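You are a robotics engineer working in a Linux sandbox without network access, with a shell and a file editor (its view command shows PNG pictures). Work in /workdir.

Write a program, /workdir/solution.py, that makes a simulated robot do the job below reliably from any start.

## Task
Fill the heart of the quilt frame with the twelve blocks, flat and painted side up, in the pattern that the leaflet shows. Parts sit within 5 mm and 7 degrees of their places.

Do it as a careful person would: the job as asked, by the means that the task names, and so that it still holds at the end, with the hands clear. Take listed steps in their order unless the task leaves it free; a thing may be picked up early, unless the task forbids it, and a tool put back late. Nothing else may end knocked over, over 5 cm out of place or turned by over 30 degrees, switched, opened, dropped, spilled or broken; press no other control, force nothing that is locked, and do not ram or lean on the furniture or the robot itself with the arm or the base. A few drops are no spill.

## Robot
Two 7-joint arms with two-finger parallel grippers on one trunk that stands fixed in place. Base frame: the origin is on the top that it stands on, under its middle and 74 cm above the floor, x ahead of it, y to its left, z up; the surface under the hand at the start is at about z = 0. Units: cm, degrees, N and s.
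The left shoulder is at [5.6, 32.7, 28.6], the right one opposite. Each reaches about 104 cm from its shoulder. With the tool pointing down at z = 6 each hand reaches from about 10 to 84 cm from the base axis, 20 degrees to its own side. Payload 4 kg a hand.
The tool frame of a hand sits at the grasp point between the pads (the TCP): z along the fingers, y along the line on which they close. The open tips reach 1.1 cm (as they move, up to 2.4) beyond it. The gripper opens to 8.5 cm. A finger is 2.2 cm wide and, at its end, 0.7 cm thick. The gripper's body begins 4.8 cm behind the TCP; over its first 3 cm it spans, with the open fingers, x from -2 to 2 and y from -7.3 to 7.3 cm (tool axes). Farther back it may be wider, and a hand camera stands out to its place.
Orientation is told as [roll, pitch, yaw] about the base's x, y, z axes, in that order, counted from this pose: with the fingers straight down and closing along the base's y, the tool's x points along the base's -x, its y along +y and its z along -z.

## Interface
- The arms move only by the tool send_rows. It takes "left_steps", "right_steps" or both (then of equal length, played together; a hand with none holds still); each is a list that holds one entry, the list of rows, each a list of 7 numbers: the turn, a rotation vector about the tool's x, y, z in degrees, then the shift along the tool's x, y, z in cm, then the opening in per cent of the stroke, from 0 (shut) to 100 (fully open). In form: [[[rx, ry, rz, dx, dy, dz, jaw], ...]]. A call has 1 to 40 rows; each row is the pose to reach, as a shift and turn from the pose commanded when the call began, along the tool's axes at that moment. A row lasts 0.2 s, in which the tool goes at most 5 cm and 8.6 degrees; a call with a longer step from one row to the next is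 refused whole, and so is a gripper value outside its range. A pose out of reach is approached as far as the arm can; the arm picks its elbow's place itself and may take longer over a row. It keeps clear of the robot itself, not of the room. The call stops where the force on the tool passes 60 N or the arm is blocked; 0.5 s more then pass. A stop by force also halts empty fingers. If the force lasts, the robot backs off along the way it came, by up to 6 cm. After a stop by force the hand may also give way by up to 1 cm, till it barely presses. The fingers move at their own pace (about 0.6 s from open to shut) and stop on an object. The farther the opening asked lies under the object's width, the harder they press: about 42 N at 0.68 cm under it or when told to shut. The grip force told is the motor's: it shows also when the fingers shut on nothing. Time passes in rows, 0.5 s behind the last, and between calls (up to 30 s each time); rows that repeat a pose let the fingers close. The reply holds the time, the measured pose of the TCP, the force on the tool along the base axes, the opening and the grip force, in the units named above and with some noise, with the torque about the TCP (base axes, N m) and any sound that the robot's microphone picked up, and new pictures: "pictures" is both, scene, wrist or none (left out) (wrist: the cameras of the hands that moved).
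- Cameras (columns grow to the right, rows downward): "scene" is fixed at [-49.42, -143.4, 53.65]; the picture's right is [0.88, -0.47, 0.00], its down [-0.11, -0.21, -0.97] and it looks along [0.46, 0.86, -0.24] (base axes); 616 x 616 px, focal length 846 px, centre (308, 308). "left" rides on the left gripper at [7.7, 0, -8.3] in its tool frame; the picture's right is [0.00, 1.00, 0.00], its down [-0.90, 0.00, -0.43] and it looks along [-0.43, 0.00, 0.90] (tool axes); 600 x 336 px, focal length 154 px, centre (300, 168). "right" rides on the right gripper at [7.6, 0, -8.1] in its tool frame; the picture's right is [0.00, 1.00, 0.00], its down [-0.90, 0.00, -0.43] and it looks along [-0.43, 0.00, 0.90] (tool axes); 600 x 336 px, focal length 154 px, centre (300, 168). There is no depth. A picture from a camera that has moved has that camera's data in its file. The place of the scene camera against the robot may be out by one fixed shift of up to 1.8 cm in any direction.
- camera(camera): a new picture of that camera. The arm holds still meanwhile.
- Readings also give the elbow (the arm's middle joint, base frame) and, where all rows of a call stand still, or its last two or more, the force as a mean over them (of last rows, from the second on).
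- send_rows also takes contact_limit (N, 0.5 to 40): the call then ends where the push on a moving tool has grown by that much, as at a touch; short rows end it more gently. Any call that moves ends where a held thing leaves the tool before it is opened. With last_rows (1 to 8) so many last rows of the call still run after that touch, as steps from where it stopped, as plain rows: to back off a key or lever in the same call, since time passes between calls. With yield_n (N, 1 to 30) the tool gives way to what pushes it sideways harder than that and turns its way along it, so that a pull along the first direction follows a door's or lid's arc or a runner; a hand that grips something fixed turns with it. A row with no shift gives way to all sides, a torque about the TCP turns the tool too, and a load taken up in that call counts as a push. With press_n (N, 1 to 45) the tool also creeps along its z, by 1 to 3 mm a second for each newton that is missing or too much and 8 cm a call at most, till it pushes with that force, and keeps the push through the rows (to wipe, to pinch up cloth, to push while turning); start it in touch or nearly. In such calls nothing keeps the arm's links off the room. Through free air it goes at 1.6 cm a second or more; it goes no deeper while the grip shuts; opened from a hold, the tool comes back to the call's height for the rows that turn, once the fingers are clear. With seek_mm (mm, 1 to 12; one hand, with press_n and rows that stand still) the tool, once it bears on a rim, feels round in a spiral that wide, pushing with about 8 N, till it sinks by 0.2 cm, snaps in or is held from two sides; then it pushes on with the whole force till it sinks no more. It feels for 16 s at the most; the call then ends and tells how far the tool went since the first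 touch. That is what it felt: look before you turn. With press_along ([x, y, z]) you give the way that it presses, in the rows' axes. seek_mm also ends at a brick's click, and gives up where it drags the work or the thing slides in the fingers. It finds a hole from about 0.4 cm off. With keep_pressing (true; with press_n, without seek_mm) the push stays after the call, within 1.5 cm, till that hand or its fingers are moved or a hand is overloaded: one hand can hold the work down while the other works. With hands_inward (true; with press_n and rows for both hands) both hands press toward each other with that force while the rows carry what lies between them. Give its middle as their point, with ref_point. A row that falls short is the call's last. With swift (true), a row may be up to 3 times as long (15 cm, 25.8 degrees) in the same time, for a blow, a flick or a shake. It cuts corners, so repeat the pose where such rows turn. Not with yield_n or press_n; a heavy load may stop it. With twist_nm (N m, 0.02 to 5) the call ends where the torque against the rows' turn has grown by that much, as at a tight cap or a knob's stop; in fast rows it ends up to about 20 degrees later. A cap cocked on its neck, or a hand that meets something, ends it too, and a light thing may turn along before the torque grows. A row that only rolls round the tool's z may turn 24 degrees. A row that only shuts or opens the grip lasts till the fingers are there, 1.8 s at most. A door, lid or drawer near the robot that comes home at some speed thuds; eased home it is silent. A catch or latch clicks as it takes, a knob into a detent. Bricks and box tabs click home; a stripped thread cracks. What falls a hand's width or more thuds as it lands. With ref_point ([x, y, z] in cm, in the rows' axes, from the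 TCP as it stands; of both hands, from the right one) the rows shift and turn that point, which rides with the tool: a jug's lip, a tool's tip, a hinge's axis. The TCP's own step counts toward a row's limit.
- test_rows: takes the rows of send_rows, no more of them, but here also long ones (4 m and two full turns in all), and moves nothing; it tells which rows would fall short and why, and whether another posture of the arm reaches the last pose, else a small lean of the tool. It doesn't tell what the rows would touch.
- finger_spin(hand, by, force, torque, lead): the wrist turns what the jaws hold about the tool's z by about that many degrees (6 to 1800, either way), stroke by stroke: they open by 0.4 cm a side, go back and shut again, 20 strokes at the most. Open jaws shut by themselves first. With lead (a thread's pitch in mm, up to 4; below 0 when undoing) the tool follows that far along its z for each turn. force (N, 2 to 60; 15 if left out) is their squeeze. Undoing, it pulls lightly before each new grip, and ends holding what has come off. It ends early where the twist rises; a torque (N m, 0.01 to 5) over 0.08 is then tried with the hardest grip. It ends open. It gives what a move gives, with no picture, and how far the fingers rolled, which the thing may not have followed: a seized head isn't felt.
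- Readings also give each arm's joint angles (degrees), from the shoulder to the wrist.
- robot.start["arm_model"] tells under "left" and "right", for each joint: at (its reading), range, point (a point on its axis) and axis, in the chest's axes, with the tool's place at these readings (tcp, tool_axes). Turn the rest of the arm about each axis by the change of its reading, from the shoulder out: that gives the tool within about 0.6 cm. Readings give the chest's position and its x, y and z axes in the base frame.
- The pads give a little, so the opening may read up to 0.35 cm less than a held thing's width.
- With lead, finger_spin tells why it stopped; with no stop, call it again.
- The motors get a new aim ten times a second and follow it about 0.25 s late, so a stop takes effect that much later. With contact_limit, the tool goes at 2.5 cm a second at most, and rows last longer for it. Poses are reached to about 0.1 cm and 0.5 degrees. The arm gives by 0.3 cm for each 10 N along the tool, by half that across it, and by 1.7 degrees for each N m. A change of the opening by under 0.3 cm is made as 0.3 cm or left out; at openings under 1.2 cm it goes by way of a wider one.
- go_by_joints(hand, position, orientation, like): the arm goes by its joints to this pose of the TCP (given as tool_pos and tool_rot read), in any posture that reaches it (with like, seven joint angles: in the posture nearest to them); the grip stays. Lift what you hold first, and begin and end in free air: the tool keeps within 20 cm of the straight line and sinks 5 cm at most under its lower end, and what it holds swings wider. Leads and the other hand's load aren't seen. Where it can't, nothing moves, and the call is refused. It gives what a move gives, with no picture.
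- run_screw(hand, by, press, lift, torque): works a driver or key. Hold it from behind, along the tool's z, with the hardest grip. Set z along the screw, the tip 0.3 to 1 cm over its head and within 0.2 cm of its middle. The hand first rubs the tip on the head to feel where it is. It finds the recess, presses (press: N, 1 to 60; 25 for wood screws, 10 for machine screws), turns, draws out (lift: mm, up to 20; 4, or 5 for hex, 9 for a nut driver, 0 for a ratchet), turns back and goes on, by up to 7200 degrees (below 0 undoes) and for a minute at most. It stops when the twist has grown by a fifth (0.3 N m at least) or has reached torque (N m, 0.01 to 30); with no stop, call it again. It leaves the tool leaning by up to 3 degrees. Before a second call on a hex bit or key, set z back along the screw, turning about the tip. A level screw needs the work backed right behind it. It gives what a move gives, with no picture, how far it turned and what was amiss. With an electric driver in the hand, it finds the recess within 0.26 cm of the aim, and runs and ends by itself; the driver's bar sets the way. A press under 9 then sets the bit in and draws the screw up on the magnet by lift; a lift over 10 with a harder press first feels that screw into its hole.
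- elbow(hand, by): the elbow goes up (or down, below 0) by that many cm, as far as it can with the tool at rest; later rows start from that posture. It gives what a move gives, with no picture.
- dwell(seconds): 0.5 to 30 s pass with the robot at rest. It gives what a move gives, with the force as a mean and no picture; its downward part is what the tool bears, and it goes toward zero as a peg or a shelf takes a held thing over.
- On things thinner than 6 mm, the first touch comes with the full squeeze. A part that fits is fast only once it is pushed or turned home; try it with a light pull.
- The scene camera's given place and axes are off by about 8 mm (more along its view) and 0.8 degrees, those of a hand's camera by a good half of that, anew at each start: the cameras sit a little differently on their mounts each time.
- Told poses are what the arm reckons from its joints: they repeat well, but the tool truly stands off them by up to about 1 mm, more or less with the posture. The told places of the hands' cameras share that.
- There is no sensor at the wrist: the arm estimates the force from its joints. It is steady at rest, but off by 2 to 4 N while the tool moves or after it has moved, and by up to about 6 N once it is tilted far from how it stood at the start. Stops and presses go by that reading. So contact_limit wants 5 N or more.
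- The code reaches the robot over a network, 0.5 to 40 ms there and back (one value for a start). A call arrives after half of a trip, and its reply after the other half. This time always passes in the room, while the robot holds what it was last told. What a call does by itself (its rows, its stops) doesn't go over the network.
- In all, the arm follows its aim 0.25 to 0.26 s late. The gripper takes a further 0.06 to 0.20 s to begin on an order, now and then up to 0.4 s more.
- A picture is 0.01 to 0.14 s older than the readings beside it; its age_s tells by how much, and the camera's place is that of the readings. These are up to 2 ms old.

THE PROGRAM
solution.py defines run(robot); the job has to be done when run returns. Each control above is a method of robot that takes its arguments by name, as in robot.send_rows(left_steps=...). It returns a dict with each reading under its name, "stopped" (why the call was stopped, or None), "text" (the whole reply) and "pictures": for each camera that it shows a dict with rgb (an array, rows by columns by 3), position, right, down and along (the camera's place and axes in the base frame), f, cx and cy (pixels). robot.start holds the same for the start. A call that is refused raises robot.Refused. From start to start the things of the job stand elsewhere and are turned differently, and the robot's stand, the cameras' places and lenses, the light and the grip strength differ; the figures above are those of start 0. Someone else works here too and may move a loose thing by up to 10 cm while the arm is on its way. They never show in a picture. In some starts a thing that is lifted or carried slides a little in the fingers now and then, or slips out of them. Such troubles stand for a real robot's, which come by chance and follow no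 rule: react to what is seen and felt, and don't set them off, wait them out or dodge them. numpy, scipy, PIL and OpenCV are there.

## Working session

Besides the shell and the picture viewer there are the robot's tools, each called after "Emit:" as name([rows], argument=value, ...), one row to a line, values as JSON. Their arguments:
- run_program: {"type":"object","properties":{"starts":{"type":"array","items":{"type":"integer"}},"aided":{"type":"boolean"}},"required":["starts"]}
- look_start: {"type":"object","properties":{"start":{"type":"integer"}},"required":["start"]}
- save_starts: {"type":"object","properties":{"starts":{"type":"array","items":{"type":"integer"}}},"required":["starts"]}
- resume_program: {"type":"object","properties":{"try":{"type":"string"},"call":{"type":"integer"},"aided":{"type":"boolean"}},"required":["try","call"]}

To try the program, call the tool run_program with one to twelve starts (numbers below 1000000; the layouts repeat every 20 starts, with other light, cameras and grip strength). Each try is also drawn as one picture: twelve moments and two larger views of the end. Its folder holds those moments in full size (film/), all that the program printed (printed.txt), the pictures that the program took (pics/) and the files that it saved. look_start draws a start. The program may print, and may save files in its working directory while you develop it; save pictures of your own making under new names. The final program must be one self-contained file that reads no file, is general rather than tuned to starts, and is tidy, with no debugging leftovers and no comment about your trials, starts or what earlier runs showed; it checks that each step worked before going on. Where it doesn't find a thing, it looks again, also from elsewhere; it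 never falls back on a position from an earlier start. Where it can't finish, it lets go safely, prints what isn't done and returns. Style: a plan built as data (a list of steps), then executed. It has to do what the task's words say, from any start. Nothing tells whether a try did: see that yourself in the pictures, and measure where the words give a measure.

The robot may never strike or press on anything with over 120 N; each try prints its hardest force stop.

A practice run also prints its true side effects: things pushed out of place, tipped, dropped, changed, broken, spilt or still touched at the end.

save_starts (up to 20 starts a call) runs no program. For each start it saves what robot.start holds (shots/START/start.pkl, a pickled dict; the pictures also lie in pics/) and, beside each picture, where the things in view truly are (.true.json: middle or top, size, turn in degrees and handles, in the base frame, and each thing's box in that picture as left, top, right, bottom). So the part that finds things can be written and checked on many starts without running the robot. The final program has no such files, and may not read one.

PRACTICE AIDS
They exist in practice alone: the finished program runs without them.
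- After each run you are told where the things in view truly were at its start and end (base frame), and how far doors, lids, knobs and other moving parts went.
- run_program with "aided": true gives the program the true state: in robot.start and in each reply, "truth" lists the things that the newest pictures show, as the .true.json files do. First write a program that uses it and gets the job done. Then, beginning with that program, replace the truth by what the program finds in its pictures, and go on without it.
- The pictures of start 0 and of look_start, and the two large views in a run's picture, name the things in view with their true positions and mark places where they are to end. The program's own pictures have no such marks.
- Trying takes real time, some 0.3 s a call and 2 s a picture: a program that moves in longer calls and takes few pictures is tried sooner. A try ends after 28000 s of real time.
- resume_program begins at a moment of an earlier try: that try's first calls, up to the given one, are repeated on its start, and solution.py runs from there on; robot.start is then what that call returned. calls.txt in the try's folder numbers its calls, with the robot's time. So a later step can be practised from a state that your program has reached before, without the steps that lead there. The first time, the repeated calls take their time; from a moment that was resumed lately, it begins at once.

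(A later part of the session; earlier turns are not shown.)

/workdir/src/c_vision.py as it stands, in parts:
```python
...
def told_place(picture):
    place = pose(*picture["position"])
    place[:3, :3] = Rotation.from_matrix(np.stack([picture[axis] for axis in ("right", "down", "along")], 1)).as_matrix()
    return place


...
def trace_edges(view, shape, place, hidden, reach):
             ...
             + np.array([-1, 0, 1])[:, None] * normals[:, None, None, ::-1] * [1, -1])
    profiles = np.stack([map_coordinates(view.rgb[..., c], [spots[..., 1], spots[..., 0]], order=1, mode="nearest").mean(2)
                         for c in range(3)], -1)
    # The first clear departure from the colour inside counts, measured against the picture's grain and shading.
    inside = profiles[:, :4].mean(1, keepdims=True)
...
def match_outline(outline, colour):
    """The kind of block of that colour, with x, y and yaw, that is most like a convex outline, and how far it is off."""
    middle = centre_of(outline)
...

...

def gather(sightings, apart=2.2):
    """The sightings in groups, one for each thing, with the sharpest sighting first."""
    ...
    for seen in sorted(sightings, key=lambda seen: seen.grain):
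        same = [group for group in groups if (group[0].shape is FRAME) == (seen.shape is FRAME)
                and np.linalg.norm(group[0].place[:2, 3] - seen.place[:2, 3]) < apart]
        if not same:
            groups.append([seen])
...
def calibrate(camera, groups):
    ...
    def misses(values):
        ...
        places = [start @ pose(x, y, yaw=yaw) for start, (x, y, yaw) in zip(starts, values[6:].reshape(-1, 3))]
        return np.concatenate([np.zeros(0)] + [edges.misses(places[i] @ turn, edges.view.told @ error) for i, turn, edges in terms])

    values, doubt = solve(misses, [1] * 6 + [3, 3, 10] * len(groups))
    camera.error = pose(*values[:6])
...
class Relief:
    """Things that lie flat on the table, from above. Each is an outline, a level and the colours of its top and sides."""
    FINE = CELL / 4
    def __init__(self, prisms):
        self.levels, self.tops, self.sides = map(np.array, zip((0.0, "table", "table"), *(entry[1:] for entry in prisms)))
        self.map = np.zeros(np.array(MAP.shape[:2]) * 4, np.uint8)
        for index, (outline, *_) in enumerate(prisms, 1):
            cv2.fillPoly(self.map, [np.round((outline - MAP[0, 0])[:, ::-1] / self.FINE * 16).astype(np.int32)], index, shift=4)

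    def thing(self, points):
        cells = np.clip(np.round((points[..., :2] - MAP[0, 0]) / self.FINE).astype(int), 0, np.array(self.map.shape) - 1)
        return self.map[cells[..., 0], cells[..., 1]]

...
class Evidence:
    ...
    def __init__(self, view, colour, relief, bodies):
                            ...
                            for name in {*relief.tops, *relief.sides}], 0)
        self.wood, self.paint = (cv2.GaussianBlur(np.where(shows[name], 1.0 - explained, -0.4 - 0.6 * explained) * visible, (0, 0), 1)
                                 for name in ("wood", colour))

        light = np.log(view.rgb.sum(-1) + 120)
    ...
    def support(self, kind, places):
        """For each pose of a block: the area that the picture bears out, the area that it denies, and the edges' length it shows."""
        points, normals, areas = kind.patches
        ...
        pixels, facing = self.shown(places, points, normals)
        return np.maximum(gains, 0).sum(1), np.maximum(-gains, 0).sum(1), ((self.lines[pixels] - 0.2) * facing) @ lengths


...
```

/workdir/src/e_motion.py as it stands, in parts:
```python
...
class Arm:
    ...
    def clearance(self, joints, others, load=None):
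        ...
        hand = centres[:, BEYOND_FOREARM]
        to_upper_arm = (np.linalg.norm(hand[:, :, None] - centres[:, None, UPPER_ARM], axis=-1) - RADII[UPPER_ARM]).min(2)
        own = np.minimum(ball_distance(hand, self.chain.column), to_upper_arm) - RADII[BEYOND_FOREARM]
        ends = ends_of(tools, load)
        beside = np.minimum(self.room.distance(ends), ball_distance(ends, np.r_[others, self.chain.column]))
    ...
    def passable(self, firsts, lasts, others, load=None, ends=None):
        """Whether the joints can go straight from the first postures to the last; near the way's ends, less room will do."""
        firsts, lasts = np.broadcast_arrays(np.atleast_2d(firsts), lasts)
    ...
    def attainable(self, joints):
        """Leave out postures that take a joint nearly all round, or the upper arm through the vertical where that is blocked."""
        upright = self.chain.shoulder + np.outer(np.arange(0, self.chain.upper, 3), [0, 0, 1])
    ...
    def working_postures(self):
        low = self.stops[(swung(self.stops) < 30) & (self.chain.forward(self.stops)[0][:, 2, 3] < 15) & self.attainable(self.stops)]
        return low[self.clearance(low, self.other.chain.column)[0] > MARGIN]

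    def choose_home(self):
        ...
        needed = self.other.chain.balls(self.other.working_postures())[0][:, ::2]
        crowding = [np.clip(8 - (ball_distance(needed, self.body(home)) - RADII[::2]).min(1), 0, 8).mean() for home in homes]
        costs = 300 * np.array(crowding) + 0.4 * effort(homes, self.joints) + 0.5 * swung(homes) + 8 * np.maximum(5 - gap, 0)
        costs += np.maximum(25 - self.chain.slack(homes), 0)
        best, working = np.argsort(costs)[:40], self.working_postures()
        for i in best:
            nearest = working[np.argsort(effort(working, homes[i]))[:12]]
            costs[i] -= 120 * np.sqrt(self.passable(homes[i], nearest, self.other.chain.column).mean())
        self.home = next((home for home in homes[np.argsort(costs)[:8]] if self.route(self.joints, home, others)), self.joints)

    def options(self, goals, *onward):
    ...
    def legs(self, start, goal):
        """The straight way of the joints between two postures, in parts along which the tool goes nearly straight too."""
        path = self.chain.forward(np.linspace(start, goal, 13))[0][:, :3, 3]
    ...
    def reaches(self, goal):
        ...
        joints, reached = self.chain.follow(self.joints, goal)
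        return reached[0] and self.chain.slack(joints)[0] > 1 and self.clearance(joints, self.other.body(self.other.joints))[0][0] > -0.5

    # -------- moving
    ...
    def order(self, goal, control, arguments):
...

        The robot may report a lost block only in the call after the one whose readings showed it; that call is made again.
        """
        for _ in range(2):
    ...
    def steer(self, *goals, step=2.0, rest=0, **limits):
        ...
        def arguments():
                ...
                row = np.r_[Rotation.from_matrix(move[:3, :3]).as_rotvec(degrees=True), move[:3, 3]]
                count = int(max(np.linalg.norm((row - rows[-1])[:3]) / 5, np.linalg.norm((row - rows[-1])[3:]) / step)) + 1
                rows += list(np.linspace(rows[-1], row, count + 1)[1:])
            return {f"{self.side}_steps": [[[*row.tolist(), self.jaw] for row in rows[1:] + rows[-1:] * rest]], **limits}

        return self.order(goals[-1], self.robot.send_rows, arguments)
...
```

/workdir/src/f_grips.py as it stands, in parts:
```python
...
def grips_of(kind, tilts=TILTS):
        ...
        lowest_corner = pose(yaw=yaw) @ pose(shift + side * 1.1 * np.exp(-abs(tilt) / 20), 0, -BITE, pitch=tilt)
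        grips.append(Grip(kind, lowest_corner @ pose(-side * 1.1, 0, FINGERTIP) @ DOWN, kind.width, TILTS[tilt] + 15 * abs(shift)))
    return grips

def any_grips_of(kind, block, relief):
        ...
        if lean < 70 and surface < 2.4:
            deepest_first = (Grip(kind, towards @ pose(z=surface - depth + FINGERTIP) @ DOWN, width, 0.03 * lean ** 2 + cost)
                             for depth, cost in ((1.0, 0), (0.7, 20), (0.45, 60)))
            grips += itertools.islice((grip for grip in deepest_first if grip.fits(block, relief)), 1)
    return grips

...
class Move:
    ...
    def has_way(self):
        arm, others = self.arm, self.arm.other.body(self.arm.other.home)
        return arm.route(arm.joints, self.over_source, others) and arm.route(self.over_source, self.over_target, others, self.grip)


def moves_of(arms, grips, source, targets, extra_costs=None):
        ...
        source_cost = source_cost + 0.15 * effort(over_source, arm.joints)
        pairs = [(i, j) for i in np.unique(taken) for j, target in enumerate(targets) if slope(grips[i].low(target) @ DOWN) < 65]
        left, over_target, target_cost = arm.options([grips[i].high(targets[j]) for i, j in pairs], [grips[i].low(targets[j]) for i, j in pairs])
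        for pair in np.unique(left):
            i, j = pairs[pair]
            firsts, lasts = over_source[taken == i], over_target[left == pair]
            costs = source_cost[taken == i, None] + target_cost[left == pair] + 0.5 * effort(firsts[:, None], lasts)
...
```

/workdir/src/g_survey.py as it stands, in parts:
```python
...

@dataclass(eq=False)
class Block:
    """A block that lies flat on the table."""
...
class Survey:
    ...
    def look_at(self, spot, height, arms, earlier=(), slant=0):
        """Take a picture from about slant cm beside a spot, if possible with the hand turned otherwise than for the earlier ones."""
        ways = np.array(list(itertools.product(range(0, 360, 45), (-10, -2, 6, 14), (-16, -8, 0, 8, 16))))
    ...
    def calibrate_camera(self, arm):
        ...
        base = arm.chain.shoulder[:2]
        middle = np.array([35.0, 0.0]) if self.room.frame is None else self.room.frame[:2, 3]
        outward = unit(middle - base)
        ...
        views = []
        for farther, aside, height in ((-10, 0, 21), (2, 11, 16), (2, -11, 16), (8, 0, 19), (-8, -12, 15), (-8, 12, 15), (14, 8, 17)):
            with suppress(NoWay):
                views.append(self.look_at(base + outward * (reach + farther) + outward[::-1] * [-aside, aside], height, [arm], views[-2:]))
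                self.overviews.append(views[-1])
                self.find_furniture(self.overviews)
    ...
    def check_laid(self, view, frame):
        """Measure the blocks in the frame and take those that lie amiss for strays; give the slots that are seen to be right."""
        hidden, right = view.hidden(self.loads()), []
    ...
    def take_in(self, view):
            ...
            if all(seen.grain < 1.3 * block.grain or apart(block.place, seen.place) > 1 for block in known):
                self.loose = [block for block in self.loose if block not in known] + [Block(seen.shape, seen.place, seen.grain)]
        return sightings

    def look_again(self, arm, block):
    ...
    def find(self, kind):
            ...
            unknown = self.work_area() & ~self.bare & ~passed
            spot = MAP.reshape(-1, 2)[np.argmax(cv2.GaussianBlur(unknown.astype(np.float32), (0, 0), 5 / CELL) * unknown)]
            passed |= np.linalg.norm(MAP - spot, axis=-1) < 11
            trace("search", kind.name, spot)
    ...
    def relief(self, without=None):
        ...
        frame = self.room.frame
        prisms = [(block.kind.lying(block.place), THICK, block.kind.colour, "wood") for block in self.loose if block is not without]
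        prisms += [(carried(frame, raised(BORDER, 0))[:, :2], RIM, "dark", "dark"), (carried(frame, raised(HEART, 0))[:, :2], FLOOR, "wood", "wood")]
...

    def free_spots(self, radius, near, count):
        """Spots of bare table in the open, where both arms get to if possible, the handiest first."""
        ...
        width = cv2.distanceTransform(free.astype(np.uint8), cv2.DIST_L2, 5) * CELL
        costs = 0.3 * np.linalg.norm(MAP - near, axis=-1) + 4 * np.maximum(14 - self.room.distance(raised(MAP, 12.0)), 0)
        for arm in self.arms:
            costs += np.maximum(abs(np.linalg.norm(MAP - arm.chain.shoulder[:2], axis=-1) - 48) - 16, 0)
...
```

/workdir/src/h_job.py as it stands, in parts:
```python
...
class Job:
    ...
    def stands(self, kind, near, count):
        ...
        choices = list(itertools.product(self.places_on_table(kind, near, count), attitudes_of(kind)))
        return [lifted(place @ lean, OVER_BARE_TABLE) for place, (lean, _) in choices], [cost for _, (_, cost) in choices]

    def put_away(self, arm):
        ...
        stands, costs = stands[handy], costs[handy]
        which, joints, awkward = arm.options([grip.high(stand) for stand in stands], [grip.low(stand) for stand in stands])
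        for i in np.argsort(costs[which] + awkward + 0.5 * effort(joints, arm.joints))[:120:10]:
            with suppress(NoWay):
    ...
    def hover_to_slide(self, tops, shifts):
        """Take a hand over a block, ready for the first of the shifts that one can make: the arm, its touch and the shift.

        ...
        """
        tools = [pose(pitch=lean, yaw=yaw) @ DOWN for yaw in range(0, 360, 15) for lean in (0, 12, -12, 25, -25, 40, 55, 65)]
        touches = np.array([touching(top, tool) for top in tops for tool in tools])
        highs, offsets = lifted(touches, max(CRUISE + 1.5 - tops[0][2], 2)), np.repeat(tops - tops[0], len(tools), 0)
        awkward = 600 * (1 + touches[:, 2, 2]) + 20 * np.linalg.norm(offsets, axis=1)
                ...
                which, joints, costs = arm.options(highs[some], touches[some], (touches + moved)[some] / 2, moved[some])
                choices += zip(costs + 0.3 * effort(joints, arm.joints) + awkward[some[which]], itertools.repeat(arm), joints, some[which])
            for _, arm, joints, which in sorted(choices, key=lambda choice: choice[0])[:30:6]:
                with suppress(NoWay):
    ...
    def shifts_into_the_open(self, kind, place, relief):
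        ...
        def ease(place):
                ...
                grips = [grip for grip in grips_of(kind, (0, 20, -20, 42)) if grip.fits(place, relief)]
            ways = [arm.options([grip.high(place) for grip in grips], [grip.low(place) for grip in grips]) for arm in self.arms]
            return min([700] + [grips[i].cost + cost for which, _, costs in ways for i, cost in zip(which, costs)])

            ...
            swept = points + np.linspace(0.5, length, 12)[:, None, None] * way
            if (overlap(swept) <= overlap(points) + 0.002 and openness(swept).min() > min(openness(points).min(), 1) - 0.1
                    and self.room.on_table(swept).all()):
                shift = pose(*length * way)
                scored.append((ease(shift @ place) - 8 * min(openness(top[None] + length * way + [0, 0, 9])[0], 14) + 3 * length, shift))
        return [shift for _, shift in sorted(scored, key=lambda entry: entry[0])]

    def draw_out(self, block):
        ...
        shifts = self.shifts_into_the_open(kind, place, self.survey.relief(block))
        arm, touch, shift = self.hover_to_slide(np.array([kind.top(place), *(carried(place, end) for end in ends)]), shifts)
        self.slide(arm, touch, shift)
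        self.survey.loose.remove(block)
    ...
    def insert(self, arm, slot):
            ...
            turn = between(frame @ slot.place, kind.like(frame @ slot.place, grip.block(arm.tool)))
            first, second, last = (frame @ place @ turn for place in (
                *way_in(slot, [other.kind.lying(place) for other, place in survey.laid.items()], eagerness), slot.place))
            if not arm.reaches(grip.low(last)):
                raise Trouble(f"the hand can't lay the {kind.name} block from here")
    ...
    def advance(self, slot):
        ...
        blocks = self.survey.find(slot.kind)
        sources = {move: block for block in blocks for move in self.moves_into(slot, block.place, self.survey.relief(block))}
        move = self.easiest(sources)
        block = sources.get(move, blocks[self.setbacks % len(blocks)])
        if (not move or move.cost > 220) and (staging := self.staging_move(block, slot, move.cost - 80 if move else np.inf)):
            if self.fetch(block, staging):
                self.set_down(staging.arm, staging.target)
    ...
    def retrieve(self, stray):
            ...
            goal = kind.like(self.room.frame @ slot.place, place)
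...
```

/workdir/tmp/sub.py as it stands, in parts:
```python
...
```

```bash
cd /workdir && cp -r src tmp/src_v4 && cp solution.py tmp/final_before_wrap.py && cat > tmp/wrap.py <<'EOF'
exec(open('/workdir/tmp/sub.py').read())
s = open('/workdir/src/a_base.py').read()
open('/workdir/src/a_base.py','w').write('''"""Fill the heart of the quilt frame with the twelve blocks, in the leaflet's pattern.

The hands' cameras are calibrated on the spot and find the room, the frame and the blocks. Block by block, a hand takes
one by its upper edge, sinks it beside the laid ones, presses it home and looks at it. A block that has slipped, has
been moved or lies amiss is found again and put right. The plan is at the end, in run.
"""
''' + s)

sub('b_parts.py', '''        rings = [np.linspace(a, b, int(np.linalg.norm(b - a) / 0.6) + 1, endpoint=False) for a, b in zip(outline, np.roll(outline, -1, 0))]
        ring = np.concatenate(rings)
''', '''        ring = np.concatenate([np.linspace(a, b, int(np.linalg.norm(b - a) / 0.6) + 1, endpoint=False)
                               for a, b in zip(outline, np.roll(outline, -1, 0))])
''')
f = 'c_vision.py'
sub(f, '''    place[:3, :3] = Rotation.from_matrix(np.stack([picture[axis] for axis in ("right", "down", "along")], 1)).as_matrix()
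''', '''    axes = np.stack([picture[axis] for axis in ("right", "down", "along")], 1)
    place[:3, :3] = Rotation.from_matrix(axes).as_matrix()
''')
sub(f, '''    profiles = np.stack([map_coordinates(view.rgb[..., c], [spots[..., 1], spots[..., 0]], order=1, mode="nearest").mean(2)
                         for c in range(3)], -1)
''', '''    profiles = np.stack([map_coordinates(channel, [spots[..., 1], spots[..., 0]], order=1, mode="nearest").mean(2)
                         for channel in np.moveaxis(view.rgb, -1, 0)], -1)
''')
sub(f, '"""The kind of block of that colour, with x, y and yaw, that is most like a convex outline, and how far it is off."""',
       '"""The block of that colour that is most like a convex outline: how far it is off, its kind, x and y, and yaw."""')
sub(f, '''        return np.concatenate([np.zeros(0)] + [edges.misses(places[i] @ turn, edges.view.told @ error) for i, turn, edges in terms])
''', '''        return np.concatenate([np.zeros(0)] + [edges.misses(places[i] @ turn, edges.view.told @ error)
                                               for i, turn, edges in terms])
''')
sub(f, '"""Things that lie flat on the table, from above. Each is an outline, a level and the colours of its top and sides."""',
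       '"""Things that lie flat on the table. Each is an outline, a level and the colours of its top and sides."""')
sub(f, '''        self.levels, self.tops, self.sides = map(np.array, zip((0.0, "table", "table"), *(entry[1:] for entry in prisms)))
''', '''        table = (0.0, "table", "table")
        self.levels, self.tops, self.sides = map(np.array, zip(table, *(entry[1:] for entry in prisms)))
''')
sub(f, '''            cv2.fillPoly(self.map, [np.round((outline - MAP[0, 0])[:, ::-1] / self.FINE * 16).astype(np.int32)], index, shift=4)
''', '''            corners = (outline - MAP[0, 0])[:, ::-1] / self.FINE
            cv2.fillPoly(self.map, [np.round(corners * 16).astype(np.int32)], index, shift=4)
''')
sub(f, '''        cells = np.clip(np.round((points[..., :2] - MAP[0, 0]) / self.FINE).astype(int), 0, np.array(self.map.shape) - 1)
''', '''        cells = np.round((points[..., :2] - MAP[0, 0]) / self.FINE).astype(int)
        cells = np.clip(cells, 0, np.array(self.map.shape) - 1)
''')
sub(f, '''        self.wood, self.paint = (cv2.GaussianBlur(np.where(shows[name], 1.0 - explained, -0.4 - 0.6 * explained) * visible, (0, 0), 1)
                                 for name in ("wood", colour))
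''', '''        gains = (np.where(shows[name], 1.0 - explained, -0.4 - 0.6 * explained) * visible for name in ("wood", colour))
        self.wood, self.paint = (cv2.GaussianBlur(gain, (0, 0), 1) for gain in gains)
''')
sub(f, '''"""For each pose of a block: the area that the picture bears out, the area that it denies, and the edges' length it shows."""''',
       '''"""For each pose of a block: the areas that the picture bears out and denies, and the length of edge in it."""''')
sub(f, '''        return np.maximum(gains, 0).sum(1), np.maximum(-gains, 0).sum(1), ((self.lines[pixels] - 0.2) * facing) @ lengths
''', '''        edges = ((self.lines[pixels] - 0.2) * facing) @ lengths
        return np.maximum(gains, 0).sum(1), np.maximum(-gains, 0).sum(1), edges
''')
sub(f, 'def gather(sightings, apart=2.2):', 'def gather(sightings, within):')
sub(f, '''        same = [group for group in groups if (group[0].shape is FRAME) == (seen.shape is FRAME)
                and np.linalg.norm(group[0].place[:2, 3] - seen.place[:2, 3]) < apart]
''', '''        same = [group for group in groups
                if (group[0].shape is FRAME) == (seen.shape is FRAME) and apart(group[0].place, seen.place) < within]
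''')
f = 'd_arm.py'
between_marks(f, 'LINK_BALLS = np.array(', '# Balls that cover a hand', '''LINK_BALLS = np.array(
    [(1, 3, 0, shift, 5.0) for shift in (-2.3, 2.3)]
    + [(1, 3, share, 0, radius) for share, radius in ((0.2, 5.8), (0.35, 5.2), (0.5, 4.9), (0.65, 5.2), (0.8, 5.8))]
    + [(3, 5, 0, shift, 5.0) for shift in (-2.3, 2.3)]
    + [(3, 5, share, 0, radius) for share, radius in ((0.25, 5.5), (0.45, 4.7), (0.63, 4.1), (0.8, 4.4))]
    + [(5, 6, 0, shift, 4.1) for shift in (-1.8, 1.8)])
''')
between_marks(f, '    + [(x, side * y, z, r) for x, y, z, r in [(8.2', 'RADII = ', '''    + [(x, side * y, z, radius)
       for x, y, z, radius in [(8.2, 1.0, -9.7, 2.4), (5.5, 3.0, -15.1, 2.4), (0, 4.2, -7.0, 2.4),
                               (0, 4.4, -3.5, 2.3), (0, 3.2, -0.6, 1.4), (0, 2.5, 1.3, 1.1)]
       for side in (-1, 1)])
''')
sub(f, '''        angles = np.degrees(np.c_[twists(upper), bend, twists(fore.transpose(0, 2, 1) @ goals[which, :3, :3] @ self.upright.T)])
''', '''        hand = fore.transpose(0, 2, 1) @ goals[which, :3, :3] @ self.upright.T
        angles = np.degrees(np.c_[twists(upper), bend, twists(hand)])
''')
f = 'e_motion.py'
sub(f, '''        to_upper_arm = (np.linalg.norm(hand[:, :, None] - centres[:, None, UPPER_ARM], axis=-1) - RADII[UPPER_ARM]).min(2)
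        own = np.minimum(ball_distance(hand, self.chain.column), to_upper_arm) - RADII[BEYOND_FOREARM]
''', '''        to_upper_arm = np.linalg.norm(hand[:, :, None] - centres[:, None, UPPER_ARM], axis=-1) - RADII[UPPER_ARM]
        own = np.minimum(ball_distance(hand, self.chain.column), to_upper_arm.min(2)) - RADII[BEYOND_FOREARM]
''')
sub(f, '''"""Whether the joints can go straight from the first postures to the last; near the way's ends, less room will do."""''',
       '''"""Whether the joints can go straight from the first postures to the last; near the ends, less room will do."""''')
sub(f, '''"""Leave out postures that take a joint nearly all round, or the upper arm through the vertical where that is blocked."""''',
       '''"""Leave out postures that take a joint nearly all round, or the upper arm through a blocked vertical."""''')
sub(f, '''        low = self.stops[(swung(self.stops) < 30) & (self.chain.forward(self.stops)[0][:, 2, 3] < 15) & self.attainable(self.stops)]
''', '''        levels = self.chain.forward(self.stops)[0][:, 2, 3]
        low = self.stops[(swung(self.stops) < 30) & (levels < 15) & self.attainable(self.stops)]
''')
sub(f, '''        crowding = [np.clip(8 - (ball_distance(needed, self.body(home)) - RADII[::2]).min(1), 0, 8).mean() for home in homes]
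        costs = 300 * np.array(crowding) + 0.4 * effort(homes, self.joints) + 0.5 * swung(homes) + 8 * np.maximum(5 - gap, 0)
        costs += np.maximum(25 - self.chain.slack(homes), 0)
''', '''        crowding = [np.clip(8 - (ball_distance(needed, self.body(home)) - RADII[::2]).min(1), 0, 8).mean()
                    for home in homes]
        costs = (300 * np.array(crowding) + 0.4 * effort(homes, self.joints) + 0.5 * swung(homes)
                 + 8 * np.maximum(5 - gap, 0) + np.maximum(25 - self.chain.slack(homes), 0))
''')
sub(f, '''        self.home = next((home for home in homes[np.argsort(costs)[:8]] if self.route(self.joints, home, others)), self.joints)
''', '''        reachable = (home for home in homes[np.argsort(costs)[:8]] if self.route(self.joints, home, others))
        self.home = next(reachable, self.joints)
''')
sub(f, '''"""The straight way of the joints between two postures, in parts along which the tool goes nearly straight too."""''',
       '''"""The joints' straight way between two postures, in parts along which the tool goes nearly straight too."""''')
sub(f, '''        return reached[0] and self.chain.slack(joints)[0] > 1 and self.clearance(joints, self.other.body(self.other.joints))[0][0] > -0.5
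''', '''        gap = self.clearance(joints, self.other.body(self.other.joints))[0]
        return reached[0] and self.chain.slack(joints)[0] > 1 and gap[0] > -0.5
''')
sub(f, '''        The robot may report a lost block only in the call after the one whose readings showed it; that call is made again.
''', '''        A call that is stopped only for a block that has been let go, or whose loss is known, is made again.
''')
sub(f, '''                count = int(max(np.linalg.norm((row - rows[-1])[:3]) / 5, np.linalg.norm((row - rows[-1])[3:]) / step)) + 1
                rows += list(np.linspace(rows[-1], row, count + 1)[1:])
            return {f"{self.side}_steps": [[[*row.tolist(), self.jaw] for row in rows[1:] + rows[-1:] * rest]], **limits}
''', '''                turn, shift = np.split(row - rows[-1], 2)
                count = int(max(np.linalg.norm(turn) / 5, np.linalg.norm(shift) / step)) + 1
                rows += list(np.linspace(rows[-1], row, count + 1)[1:])
            rows = rows[1:] + rows[-1:] * rest
            return {f"{self.side}_steps": [[[*row.tolist(), self.jaw] for row in rows]], **limits}
''')
f = 'f_grips.py'
sub(f, '''        grips.append(Grip(kind, lowest_corner @ pose(-side * 1.1, 0, FINGERTIP) @ DOWN, kind.width, TILTS[tilt] + 15 * abs(shift)))
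''', '''        place = lowest_corner @ pose(-side * 1.1, 0, FINGERTIP) @ DOWN
        grips.append(Grip(kind, place, kind.width, TILTS[tilt] + 15 * abs(shift)))
''')
sub(f, '''            deepest_first = (Grip(kind, towards @ pose(z=surface - depth + FINGERTIP) @ DOWN, width, 0.03 * lean ** 2 + cost)
                             for depth, cost in ((1.0, 0), (0.7, 20), (0.45, 60)))
''', '''            deepest_first = (
                Grip(kind, towards @ pose(z=surface - depth + FINGERTIP) @ DOWN, width, 0.03 * lean ** 2 + cost)
                for depth, cost in ((1.0, 0), (0.7, 20), (0.45, 60)))
''')
sub(f, '''        return arm.route(arm.joints, self.over_source, others) and arm.route(self.over_source, self.over_target, others, self.grip)
''', '''        return (arm.route(arm.joints, self.over_source, others)
                and arm.route(self.over_source, self.over_target, others, self.grip))
''')
sub(f, '''        pairs = [(i, j) for i in np.unique(taken) for j, target in enumerate(targets) if slope(grips[i].low(target) @ DOWN) < 65]
        left, over_target, target_cost = arm.options([grips[i].high(targets[j]) for i, j in pairs], [grips[i].low(targets[j]) for i, j in pairs])
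''', '''        pairs = [(i, j) for i in np.unique(taken) for j, target in enumerate(targets)
                 if slope(grips[i].low(target) @ DOWN) < 65]
        left, over_target, target_cost = arm.options([grips[i].high(targets[j]) for i, j in pairs],
                                                     [grips[i].low(targets[j]) for i, j in pairs])
''')
f = 'g_survey.py'
sub(f, '''"""Take a picture from about slant cm beside a spot, if possible with the hand turned otherwise than for the earlier ones."""''',
       '''"""Take a picture from about slant cm beside a spot, if possible turned otherwise than the earlier ones."""''')
sub(f, '''        for farther, aside, height in ((-10, 0, 21), (2, 11, 16), (2, -11, 16), (8, 0, 19), (-8, -12, 15), (-8, 12, 15), (14, 8, 17)):
            with suppress(NoWay):
                views.append(self.look_at(base + outward * (reach + farther) + outward[::-1] * [-aside, aside], height, [arm], views[-2:]))
''', '''        for farther, aside, height in VIEWPOINTS:
            spot = base + outward * (reach + farther) + outward[::-1] * [-aside, aside]
            with suppress(NoWay):
                views.append(self.look_at(spot, height, [arm], views[-2:]))
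''')
sub(f, '''@dataclass(eq=False)
class Block:''', '''AHEAD = np.array([35.0, 0.0])       # the looking begins here, in front of the robot, as long as no frame has been seen
# For a camera's calibration, around a spot near the frame: farther from the shoulder, aside and high.
VIEWPOINTS = [(-10, 0, 21), (2, 11, 16), (2, -11, 16), (8, 0, 19), (-8, -12, 15), (-8, 12, 15), (14, 8, 17)]


@dataclass(eq=False)
class Block:''')
sub(f, 'np.array([35.0, 0.0]) if self.room.frame is None', 'AHEAD if self.room.frame is None', 2)
sub(f, '''"""Measure the blocks in the frame and take those that lie amiss for strays; give the slots that are seen to be right."""''',
       '''"""Measure the blocks in the frame and take those that lie amiss for strays; give the slots seen to be right."""''')
sub(f, '''                self.loose = [block for block in self.loose if block not in known] + [Block(seen.shape, seen.place, seen.grain)]
''', '''                self.loose = [block for block in self.loose if block not in known]
                self.loose.append(Block(seen.shape, seen.place, seen.grain))
''')
sub(f, '''            spot = MAP.reshape(-1, 2)[np.argmax(cv2.GaussianBlur(unknown.astype(np.float32), (0, 0), 5 / CELL) * unknown)]
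''', '''            promise = cv2.GaussianBlur(unknown.astype(np.float32), (0, 0), 5 / CELL) * unknown
            spot = MAP.reshape(-1, 2)[np.argmax(promise)]
''')
between_marks(f, '''        prisms = [(block.kind.lying(block.place), THICK''', '''    def free_spots''', '''        loose = [(block.kind.lying(block.place), THICK, block.kind.colour, "wood")
                 for block in self.loose if block is not without]
        laid = [(slot.kind.lying(frame @ place), FLOOR + THICK, slot.kind.colour, "wood")
                for slot, place in self.laid.items()]
        border, heart = (carried(frame, raised(outline, 0))[:, :2] for outline in (BORDER, HEART))
        return Relief([*loose, (border, RIM, "dark", "dark"), (heart, FLOOR, "wood", "wood"), *laid])

''')
sub(f, '''        costs = 0.3 * np.linalg.norm(MAP - near, axis=-1) + 4 * np.maximum(14 - self.room.distance(raised(MAP, 12.0)), 0)
''', '''        cramped = np.maximum(14 - self.room.distance(raised(MAP, 12.0)), 0)
        costs = 0.3 * np.linalg.norm(MAP - near, axis=-1) + 4 * cramped
''')
f = 'h_job.py'
sub(f, '''        return [lifted(place @ lean, OVER_BARE_TABLE) for place, (lean, _) in choices], [cost for _, (_, cost) in choices]
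''', '''        return ([lifted(place @ lean, OVER_BARE_TABLE) for place, (lean, _) in choices],
                [cost for _, (_, cost) in choices])
''')
sub(f, '''        which, joints, awkward = arm.options([grip.high(stand) for stand in stands], [grip.low(stand) for stand in stands])
''', '''        which, joints, awkward = arm.options(list(map(grip.high, stands)), list(map(grip.low, stands)))
''')
sub(f, '''"""Take a hand over a block, ready for the first of the shifts that one can make: the arm, its touch and the shift.''',
       '''"""Take a hand over a block, ready for the first of the shifts that one can make; give arm, touch and shift.''')
sub(f, '''        tools = [pose(pitch=lean, yaw=yaw) @ DOWN for yaw in range(0, 360, 15) for lean in (0, 12, -12, 25, -25, 40, 55, 65)]
''', '''        tools = [pose(pitch=lean, yaw=yaw) @ DOWN
                 for yaw in range(0, 360, 15) for lean in (0, 12, -12, 25, -25, 40, 55, 65)]
''')
sub(f, '''                choices += zip(costs + 0.3 * effort(joints, arm.joints) + awkward[some[which]], itertools.repeat(arm), joints, some[which])
''', '''                costs = costs + 0.3 * effort(joints, arm.joints) + awkward[some[which]]
                choices += zip(costs, itertools.repeat(arm), joints, some[which])
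''')
sub(f, '''            ways = [arm.options([grip.high(place) for grip in grips], [grip.low(place) for grip in grips]) for arm in self.arms]
''', '''            highs, lows = [grip.high(place) for grip in grips], [grip.low(place) for grip in grips]
            ways = [arm.options(highs, lows) for arm in self.arms]
''')
sub(f, '''            if (overlap(swept) <= overlap(points) + 0.002 and openness(swept).min() > min(openness(points).min(), 1) - 0.1
                    and self.room.on_table(swept).all()):
                shift = pose(*length * way)
                scored.append((ease(shift @ place) - 8 * min(openness(top[None] + length * way + [0, 0, 9])[0], 14) + 3 * length, shift))
''', '''            if (overlap(swept) <= overlap(points) + 0.002 and self.room.on_table(swept).all()
                    and openness(swept).min() > min(openness(points).min(), 1) - 0.1):
                shift = pose(*length * way)
                headroom = min(openness(top[None] + length * way + [0, 0, 9])[0], 14)
                scored.append((ease(shift @ place) - 8 * headroom + 3 * length, shift))
''')
sub(f, '''        arm, touch, shift = self.hover_to_slide(np.array([kind.top(place), *(carried(place, end) for end in ends)]), shifts)
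''', '''        tops = np.array([kind.top(place), *(carried(place, end) for end in ends)])
        arm, touch, shift = self.hover_to_slide(tops, shifts)
''')
sub(f, '''            first, second, last = (frame @ place @ turn for place in (
                *way_in(slot, [other.kind.lying(place) for other, place in survey.laid.items()], eagerness), slot.place))
''', '''            laid = [other.kind.lying(place) for other, place in survey.laid.items()]
            first, second, last = (frame @ place @ turn for place in (*way_in(slot, laid, eagerness), slot.place))
''')
sub(f, '''        sources = {move: block for block in blocks for move in self.moves_into(slot, block.place, self.survey.relief(block))}
''', '''        sources = {move: block for block in blocks
                   for move in self.moves_into(slot, block.place, self.survey.relief(block))}
''')
sub(f, '''        if (not move or move.cost > 220) and (staging := self.staging_move(block, slot, move.cost - 80 if move else np.inf)):
''', '''        cost = move.cost if move else np.inf
        if cost > 220 and (staging := self.staging_move(block, slot, cost - 80)):
''')
sub(f, '''            if self.easings[slot] < 3 and apart(place, goal) < 2 and np.trace(between(goal, place)) > 3.85 and place[2, 3] < goal[2, 3] + 1.2:
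''', '''            aligned, sunk = np.trace(between(goal, place)) > 3.85, place[2, 3] < goal[2, 3] + 1.2
            if aligned and sunk and apart(place, goal) < 2 and self.easings[slot] < 3:
''')
sub(f, '''            return self.slide(*self.hover_to_slide(kind.top(place)[None], self.shifts_into_the_open(kind, place, relief)))
''', '''            shifts = self.shifts_into_the_open(kind, place, relief)
            return self.slide(*self.hover_to_slide(kind.top(place)[None], shifts))
''')
sub(f, '''            except Trouble as trouble:
                trace("TROUBLE", trouble)
''', '''            except Trouble:
                trace("TROUBLE", __import__("sys").exc_info()[1])
''')
EOF
python3 tmp/wrap.py && ./build.sh final && awk 'length>120 {print FNR": "length": "$0}' solution.py; cat tmp/dbg.py; ls runs | tail -30
```

```text
import pickle,sys,glob
src=''.join(open(f).read() for f in sorted(glob.glob('/workdir/src/[a-h]_*.py')))+open('/workdir/src/z_dev.py').read()
exec(src)
class End(BaseException): pass
class Replay:
    class Refused(Exception): pass
    def __init__(s,run,until=10**9,strict=False):
        s.start,s.log=pickle.load(open(glob.glob(f'/workdir/runs/{int(run):03d}_*/log.pkl' if isinstance(run,int) else f'/workdir/runs/{run[0]:03d}_start{run[1]}/log.pkl')[0],'rb')); s.i=0; s.until=until
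    def reply(s,i):
        rep=dict(s.log[i][2]); rep['pictures']={k:{**p,'rgb':cv2.imdecode(p['rgb'],1)} for k,p in rep['pictures'].items()}; return rep
    def __getattr__(s,name):
        def call(**kw):
            if s.i>=min(len(s.log),s.until): raise End
            n,k,rep=s.log[s.i]
            if n!=name: print('DIVERGED at',s.i,n,name); raise End
            s.i+=1; _LOG.append(0)
            if isinstance(rep,str): raise s.Refused(rep)
            return s.reply(s.i-1)
        return call
JOB=[]; _init=Job.__init__
def init(s,r): _init(s,r); JOB.append(s)
Job.__init__=init
def replay(run,until=10**9):
    _LOG.clear(); r=Replay(run,until)
    try: _run(r)
    except End: pass
    return JOB[-1],r
def draw(view,sightings=(),hidden=None,k=2,gain=1.2):
    im=cv2.convertScaleAbs(cv2.resize(view.rgb[:,:,::-1],None,fx=k,fy=k,interpolation=cv2.INTER_CUBIC),alpha=gain)
    if hidden is not None: cv2.drawContours(im,cv2.findContours(cv2.resize(hidden.astype(np.uint8),None,fx=k,fy=k,interpolation=0),cv2.RETR_LIST,cv2.CHAIN_APPROX_NONE)[0],-1,(255,128,0),1)
    for s in sightings:
        for p,m in zip(s.edges.pixels,s.edges.misses(s.place)): cv2.circle(im,tuple(np.round((p+.5)*k-.5).astype(int)),1,(0,255,0) if abs(m)<2 else (0,0,255),-1)
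    return im
def grid(ims,n):
    ims=list(ims)+[np.zeros_like(ims[0])]*(-len(ims)%n); cv2.imwrite('/workdir/tmp/a.png',np.vstack([np.hstack(ims[i:i+n]) for i in range(0,len(ims),n)]))
014_start27
014_start28
014_start30
015_start22
015_start24
015_start28
016_start24
016_start30
016_start32
016_start33
016_start35
016_start39
017_start1
017_start5
017_start7
018_start1
018_start5
018_start8
019_start20
019_start23
019_start29
019_start31
019_start34
019_start36
019_start37
019_start38
020_start10
020_start13
020_start16
020_start2
```

```bash
cd /workdir && cat > tmp/equiv.py <<'EOF'
import pickle,sys,glob,hashlib,json
path,run=sys.argv[1],sys.argv[2]
g={}; exec(compile(open(path).read(),path,'exec'),g) if False else None
import importlib.util
spec=importlib.util.spec_from_file_location('m',path); m=importlib.util.module_from_spec(spec); sys.modules['m']=m; spec.loader.exec_module(m)
import cv2, numpy as np
class End(BaseException): pass
class R:
    class Refused(Exception): pass
    def __init__(s): s.start,s.log=pickle.load(open(f'/workdir/runs/{run}/log.pkl','rb')); s.i=0; s.calls=[]
    def __getattr__(s,name):
        def call(**kw):
            if s.i>=len(s.log): raise End
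            n,k,rep=s.log[s.i]
            s.calls.append(json.dumps([name,json.loads(json.dumps(kw),parse_float=lambda x: round(float(x),3)+0.0)]))
            if n!=name: print('diverged at',s.i); raise End
            s.i+=1
            if isinstance(rep,str): raise s.Refused(rep)
            rep=dict(rep); rep['pictures']={k:{**p,'rgb':cv2.imdecode(p['rgb'],1)} for k,p in rep['pictures'].items()}; return rep
        return call
r=R()
try: m.run(r)
except End: pass
print(path,run,len(r.calls),'of',len(r.log),hashlib.md5(''.join(r.calls).encode()).hexdigest())
EOF
export OMP_NUM_THREADS=1 OPENBLAS_NUM_THREADS=1
for r in 020_start13 020_start10; do (python3 tmp/equiv.py tmp/final_before_wrap.py $r &  python3 tmp/equiv.py solution.py $r; wait); done
```

```text
diverged at 100
tmp/final_before_wrap.py 020_start13 101 of 598 4101f47bebc6233361a9982aaea064c4
diverged at 100
solution.py 020_start13 101 of 598 4101f47bebc6233361a9982aaea064c4
diverged at 141
solution.py 020_start10 142 of 560 5035cbffd85278c531291eb243182791
diverged at 141
tmp/final_before_wrap.py 020_start10 142 of 560 5035cbffd85278c531291eb243182791
```

```bash
cd /workdir && cat > tmp/lint.py <<'EOF'
import ast,re,collections
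s=open('/workdir/solution.py').read(); t=ast.parse(s)
names=collections.Counter()
for n in ast.walk(t):
    if isinstance(n,ast.Name) and isinstance(n.ctx,ast.Load): names[n.id]+=1
    if isinstance(n,ast.Attribute) and isinstance(n.ctx,ast.Load): names[n.attr]+=1
for n in ast.walk(t):
    if isinstance(n,(ast.FunctionDef,ast.ClassDef)) and not names[n.name] and not n.name.startswith('__'): print('unused def',n.name)
    if isinstance(n,ast.alias) and not names[(n.asname or n.name)]: print('unused import',n.name)
    if isinstance(n,ast.Attribute) and isinstance(n.ctx,ast.Store) and not names[n.attr]: print('unused attr',n.attr,n.lineno)
    if isinstance(n,ast.Name) and isinstance(n.ctx,ast.Store) and not names[n.id] and n.id!='_': print('unused name',n.id,n.lineno)
    if isinstance(n,ast.FunctionDef):
        loads={x.id for x in ast.walk(n) if isinstance(x,ast.Name) and isinstance(x.ctx,ast.Load)}
        for x in ast.walk(n):
            if isinstance(x,ast.Name) and isinstance(x.ctx,ast.Store) and x.id not in loads and x.id!='_': print('unused local',n.name,x.id,x.lineno)
        for a in n.args.args:
            if a.arg not in loads and a.arg!='self': print('unused arg',n.name,a.arg)
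EOF
python3 tmp/lint.py; grep -n -i -E 'start [0-9]|trial|earlier run|debug|open\(|print\(' solution.py
python3 - <<'EOF'
import json,cv2,numpy as np
ims=[]
for s in range(20):
    t=json.load(open(f'/workdir/shots/{s}/pics/000_scene.true.json'))
    if s==0: print(json.dumps(t)[:1500])
EOF
```

```text
unused def run
unused arg edges eye
1745:    def shifts_into_the_open(self, kind, place, relief):
1779:        shifts = self.shifts_into_the_open(kind, place, self.survey.relief(block))
1907:            shifts = self.shifts_into_the_open(kind, place, relief)
1989:            print(f"Could not {name}: {trouble}.")
1990:            print("Not done: " + "; ".join(name for name, *_ in plan[done:-1]) + ".")
1994:    print("All twelve blocks lie in the heart.")
{"time_s": 0.0, "things": [{"name": "quilt frame", "centre": [36.8, 2.9, 1.8], "size": [24.0, 22.0, 3.5], "yaw": -88.0, "tilt": 0, "foot_top_z": [0.0, 3.5], "box": [320, 307, 422, 365]}, {"name": "pink long wedge block", "centre": [40.2, -15.9, 0.9], "size": [13.1, 3.3, 1.8], "yaw": 13.0, "tilt": 0, "foot_top_z": [0.0, 1.8], "box": [391, 350, 438, 374]}, {"name": "pink long wedge block", "centre": [34.0, 22.7, 0.9], "size": [13.1, 3.3, 1.8], "yaw": 159.0, "tilt": 0, "foot_top_z": [0.0, 1.8]}, {"name": "teal wide slant block", "centre": [52.4, 36.6, 0.9], "size": [9.7, 3.3, 1.8], "yaw": 41.0, "tilt": 0, "foot_top_z": [0.0, 1.8], "box": [319, 288, 344, 303]}, {"name": "teal wide slant block", "centre": [26.5, -18.8, 0.9], "size": [9.7, 3.3, 1.8], "yaw": -70.0, "tilt": 0, "foot_top_z": [0.0, 1.8], "box": [330, 367, 383, 385]}, {"name": "red short wedge block", "centre": [37.1, -23.8, 0.9], "size": [6.5, 3.3, 1.8], "yaw": -27.0, "tilt": 0, "foot_top_z": [0.0, 1.8], "box": [403, 367, 439, 382]}, {"name": "red short wedge block",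 "centre": [29.7, 34.6, 0.9], "size": [6.5, 3.3, 1.8], "yaw": -95.0, "tilt": 0, "foot_top_z": [0.0, 1.8], "box": [241, 301, 258, 316]}, {"name": "pink slim slant block", "centre": [55.4, -27.1, 0.9], "size": [6.7, 2.3, 1.8], "yaw": -117.0, "tilt": 0, "foot_top_z": [0.0, 1.8], "box": [501, 354, 517, 374]}, {"name": "pink slim slant block", "centre": [33.0, 45.0, 0.9], "size": [6.7, 2.3, 1.8], "yaw": 167.0, "tilt": 0, "foot_top_z": [0.0, 1.8], "box": [235, 29
```

```bash
cd /workdir && export OMP_NUM_THREADS=1 OPENBLAS_NUM_THREADS=1
for r in 019_start34 019_start20; do (python3 tmp/equiv.py tmp/final_before_wrap.py $r &  python3 tmp/equiv.py solution.py $r; wait); done
python3 - <<'EOF'
import json,cv2,numpy as np
t=json.load(open('/workdir/shots/0/pics/000_scene.true.json'))
print([ (x['name'],x.get('box')) for x in t['things'] if 'block' not in x['name']], [k for k in t])
EOF
```

```text
All twelve blocks lie in the heart.
tmp/final_before_wrap.py 019_start34 313 of 313 291da6a1abc394459903ec2346b24a53
All twelve blocks lie in the heart.
solution.py 019_start34 313 of 313 291da6a1abc394459903ec2346b24a53
All twelve blocks lie in the heart.
tmp/final_before_wrap.py 019_start20 327 of 327 a880890d208ab5d698d7678bf85f8df5
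All twelve blocks lie in the heart.
solution.py 019_start20 327 of 327 a880890d208ab5d698d7678bf85f8df5
[('quilt frame', [320, 307, 422, 365]), ('leaflet', [356, 194, 536, 353])] ['time_s', 'things']
```

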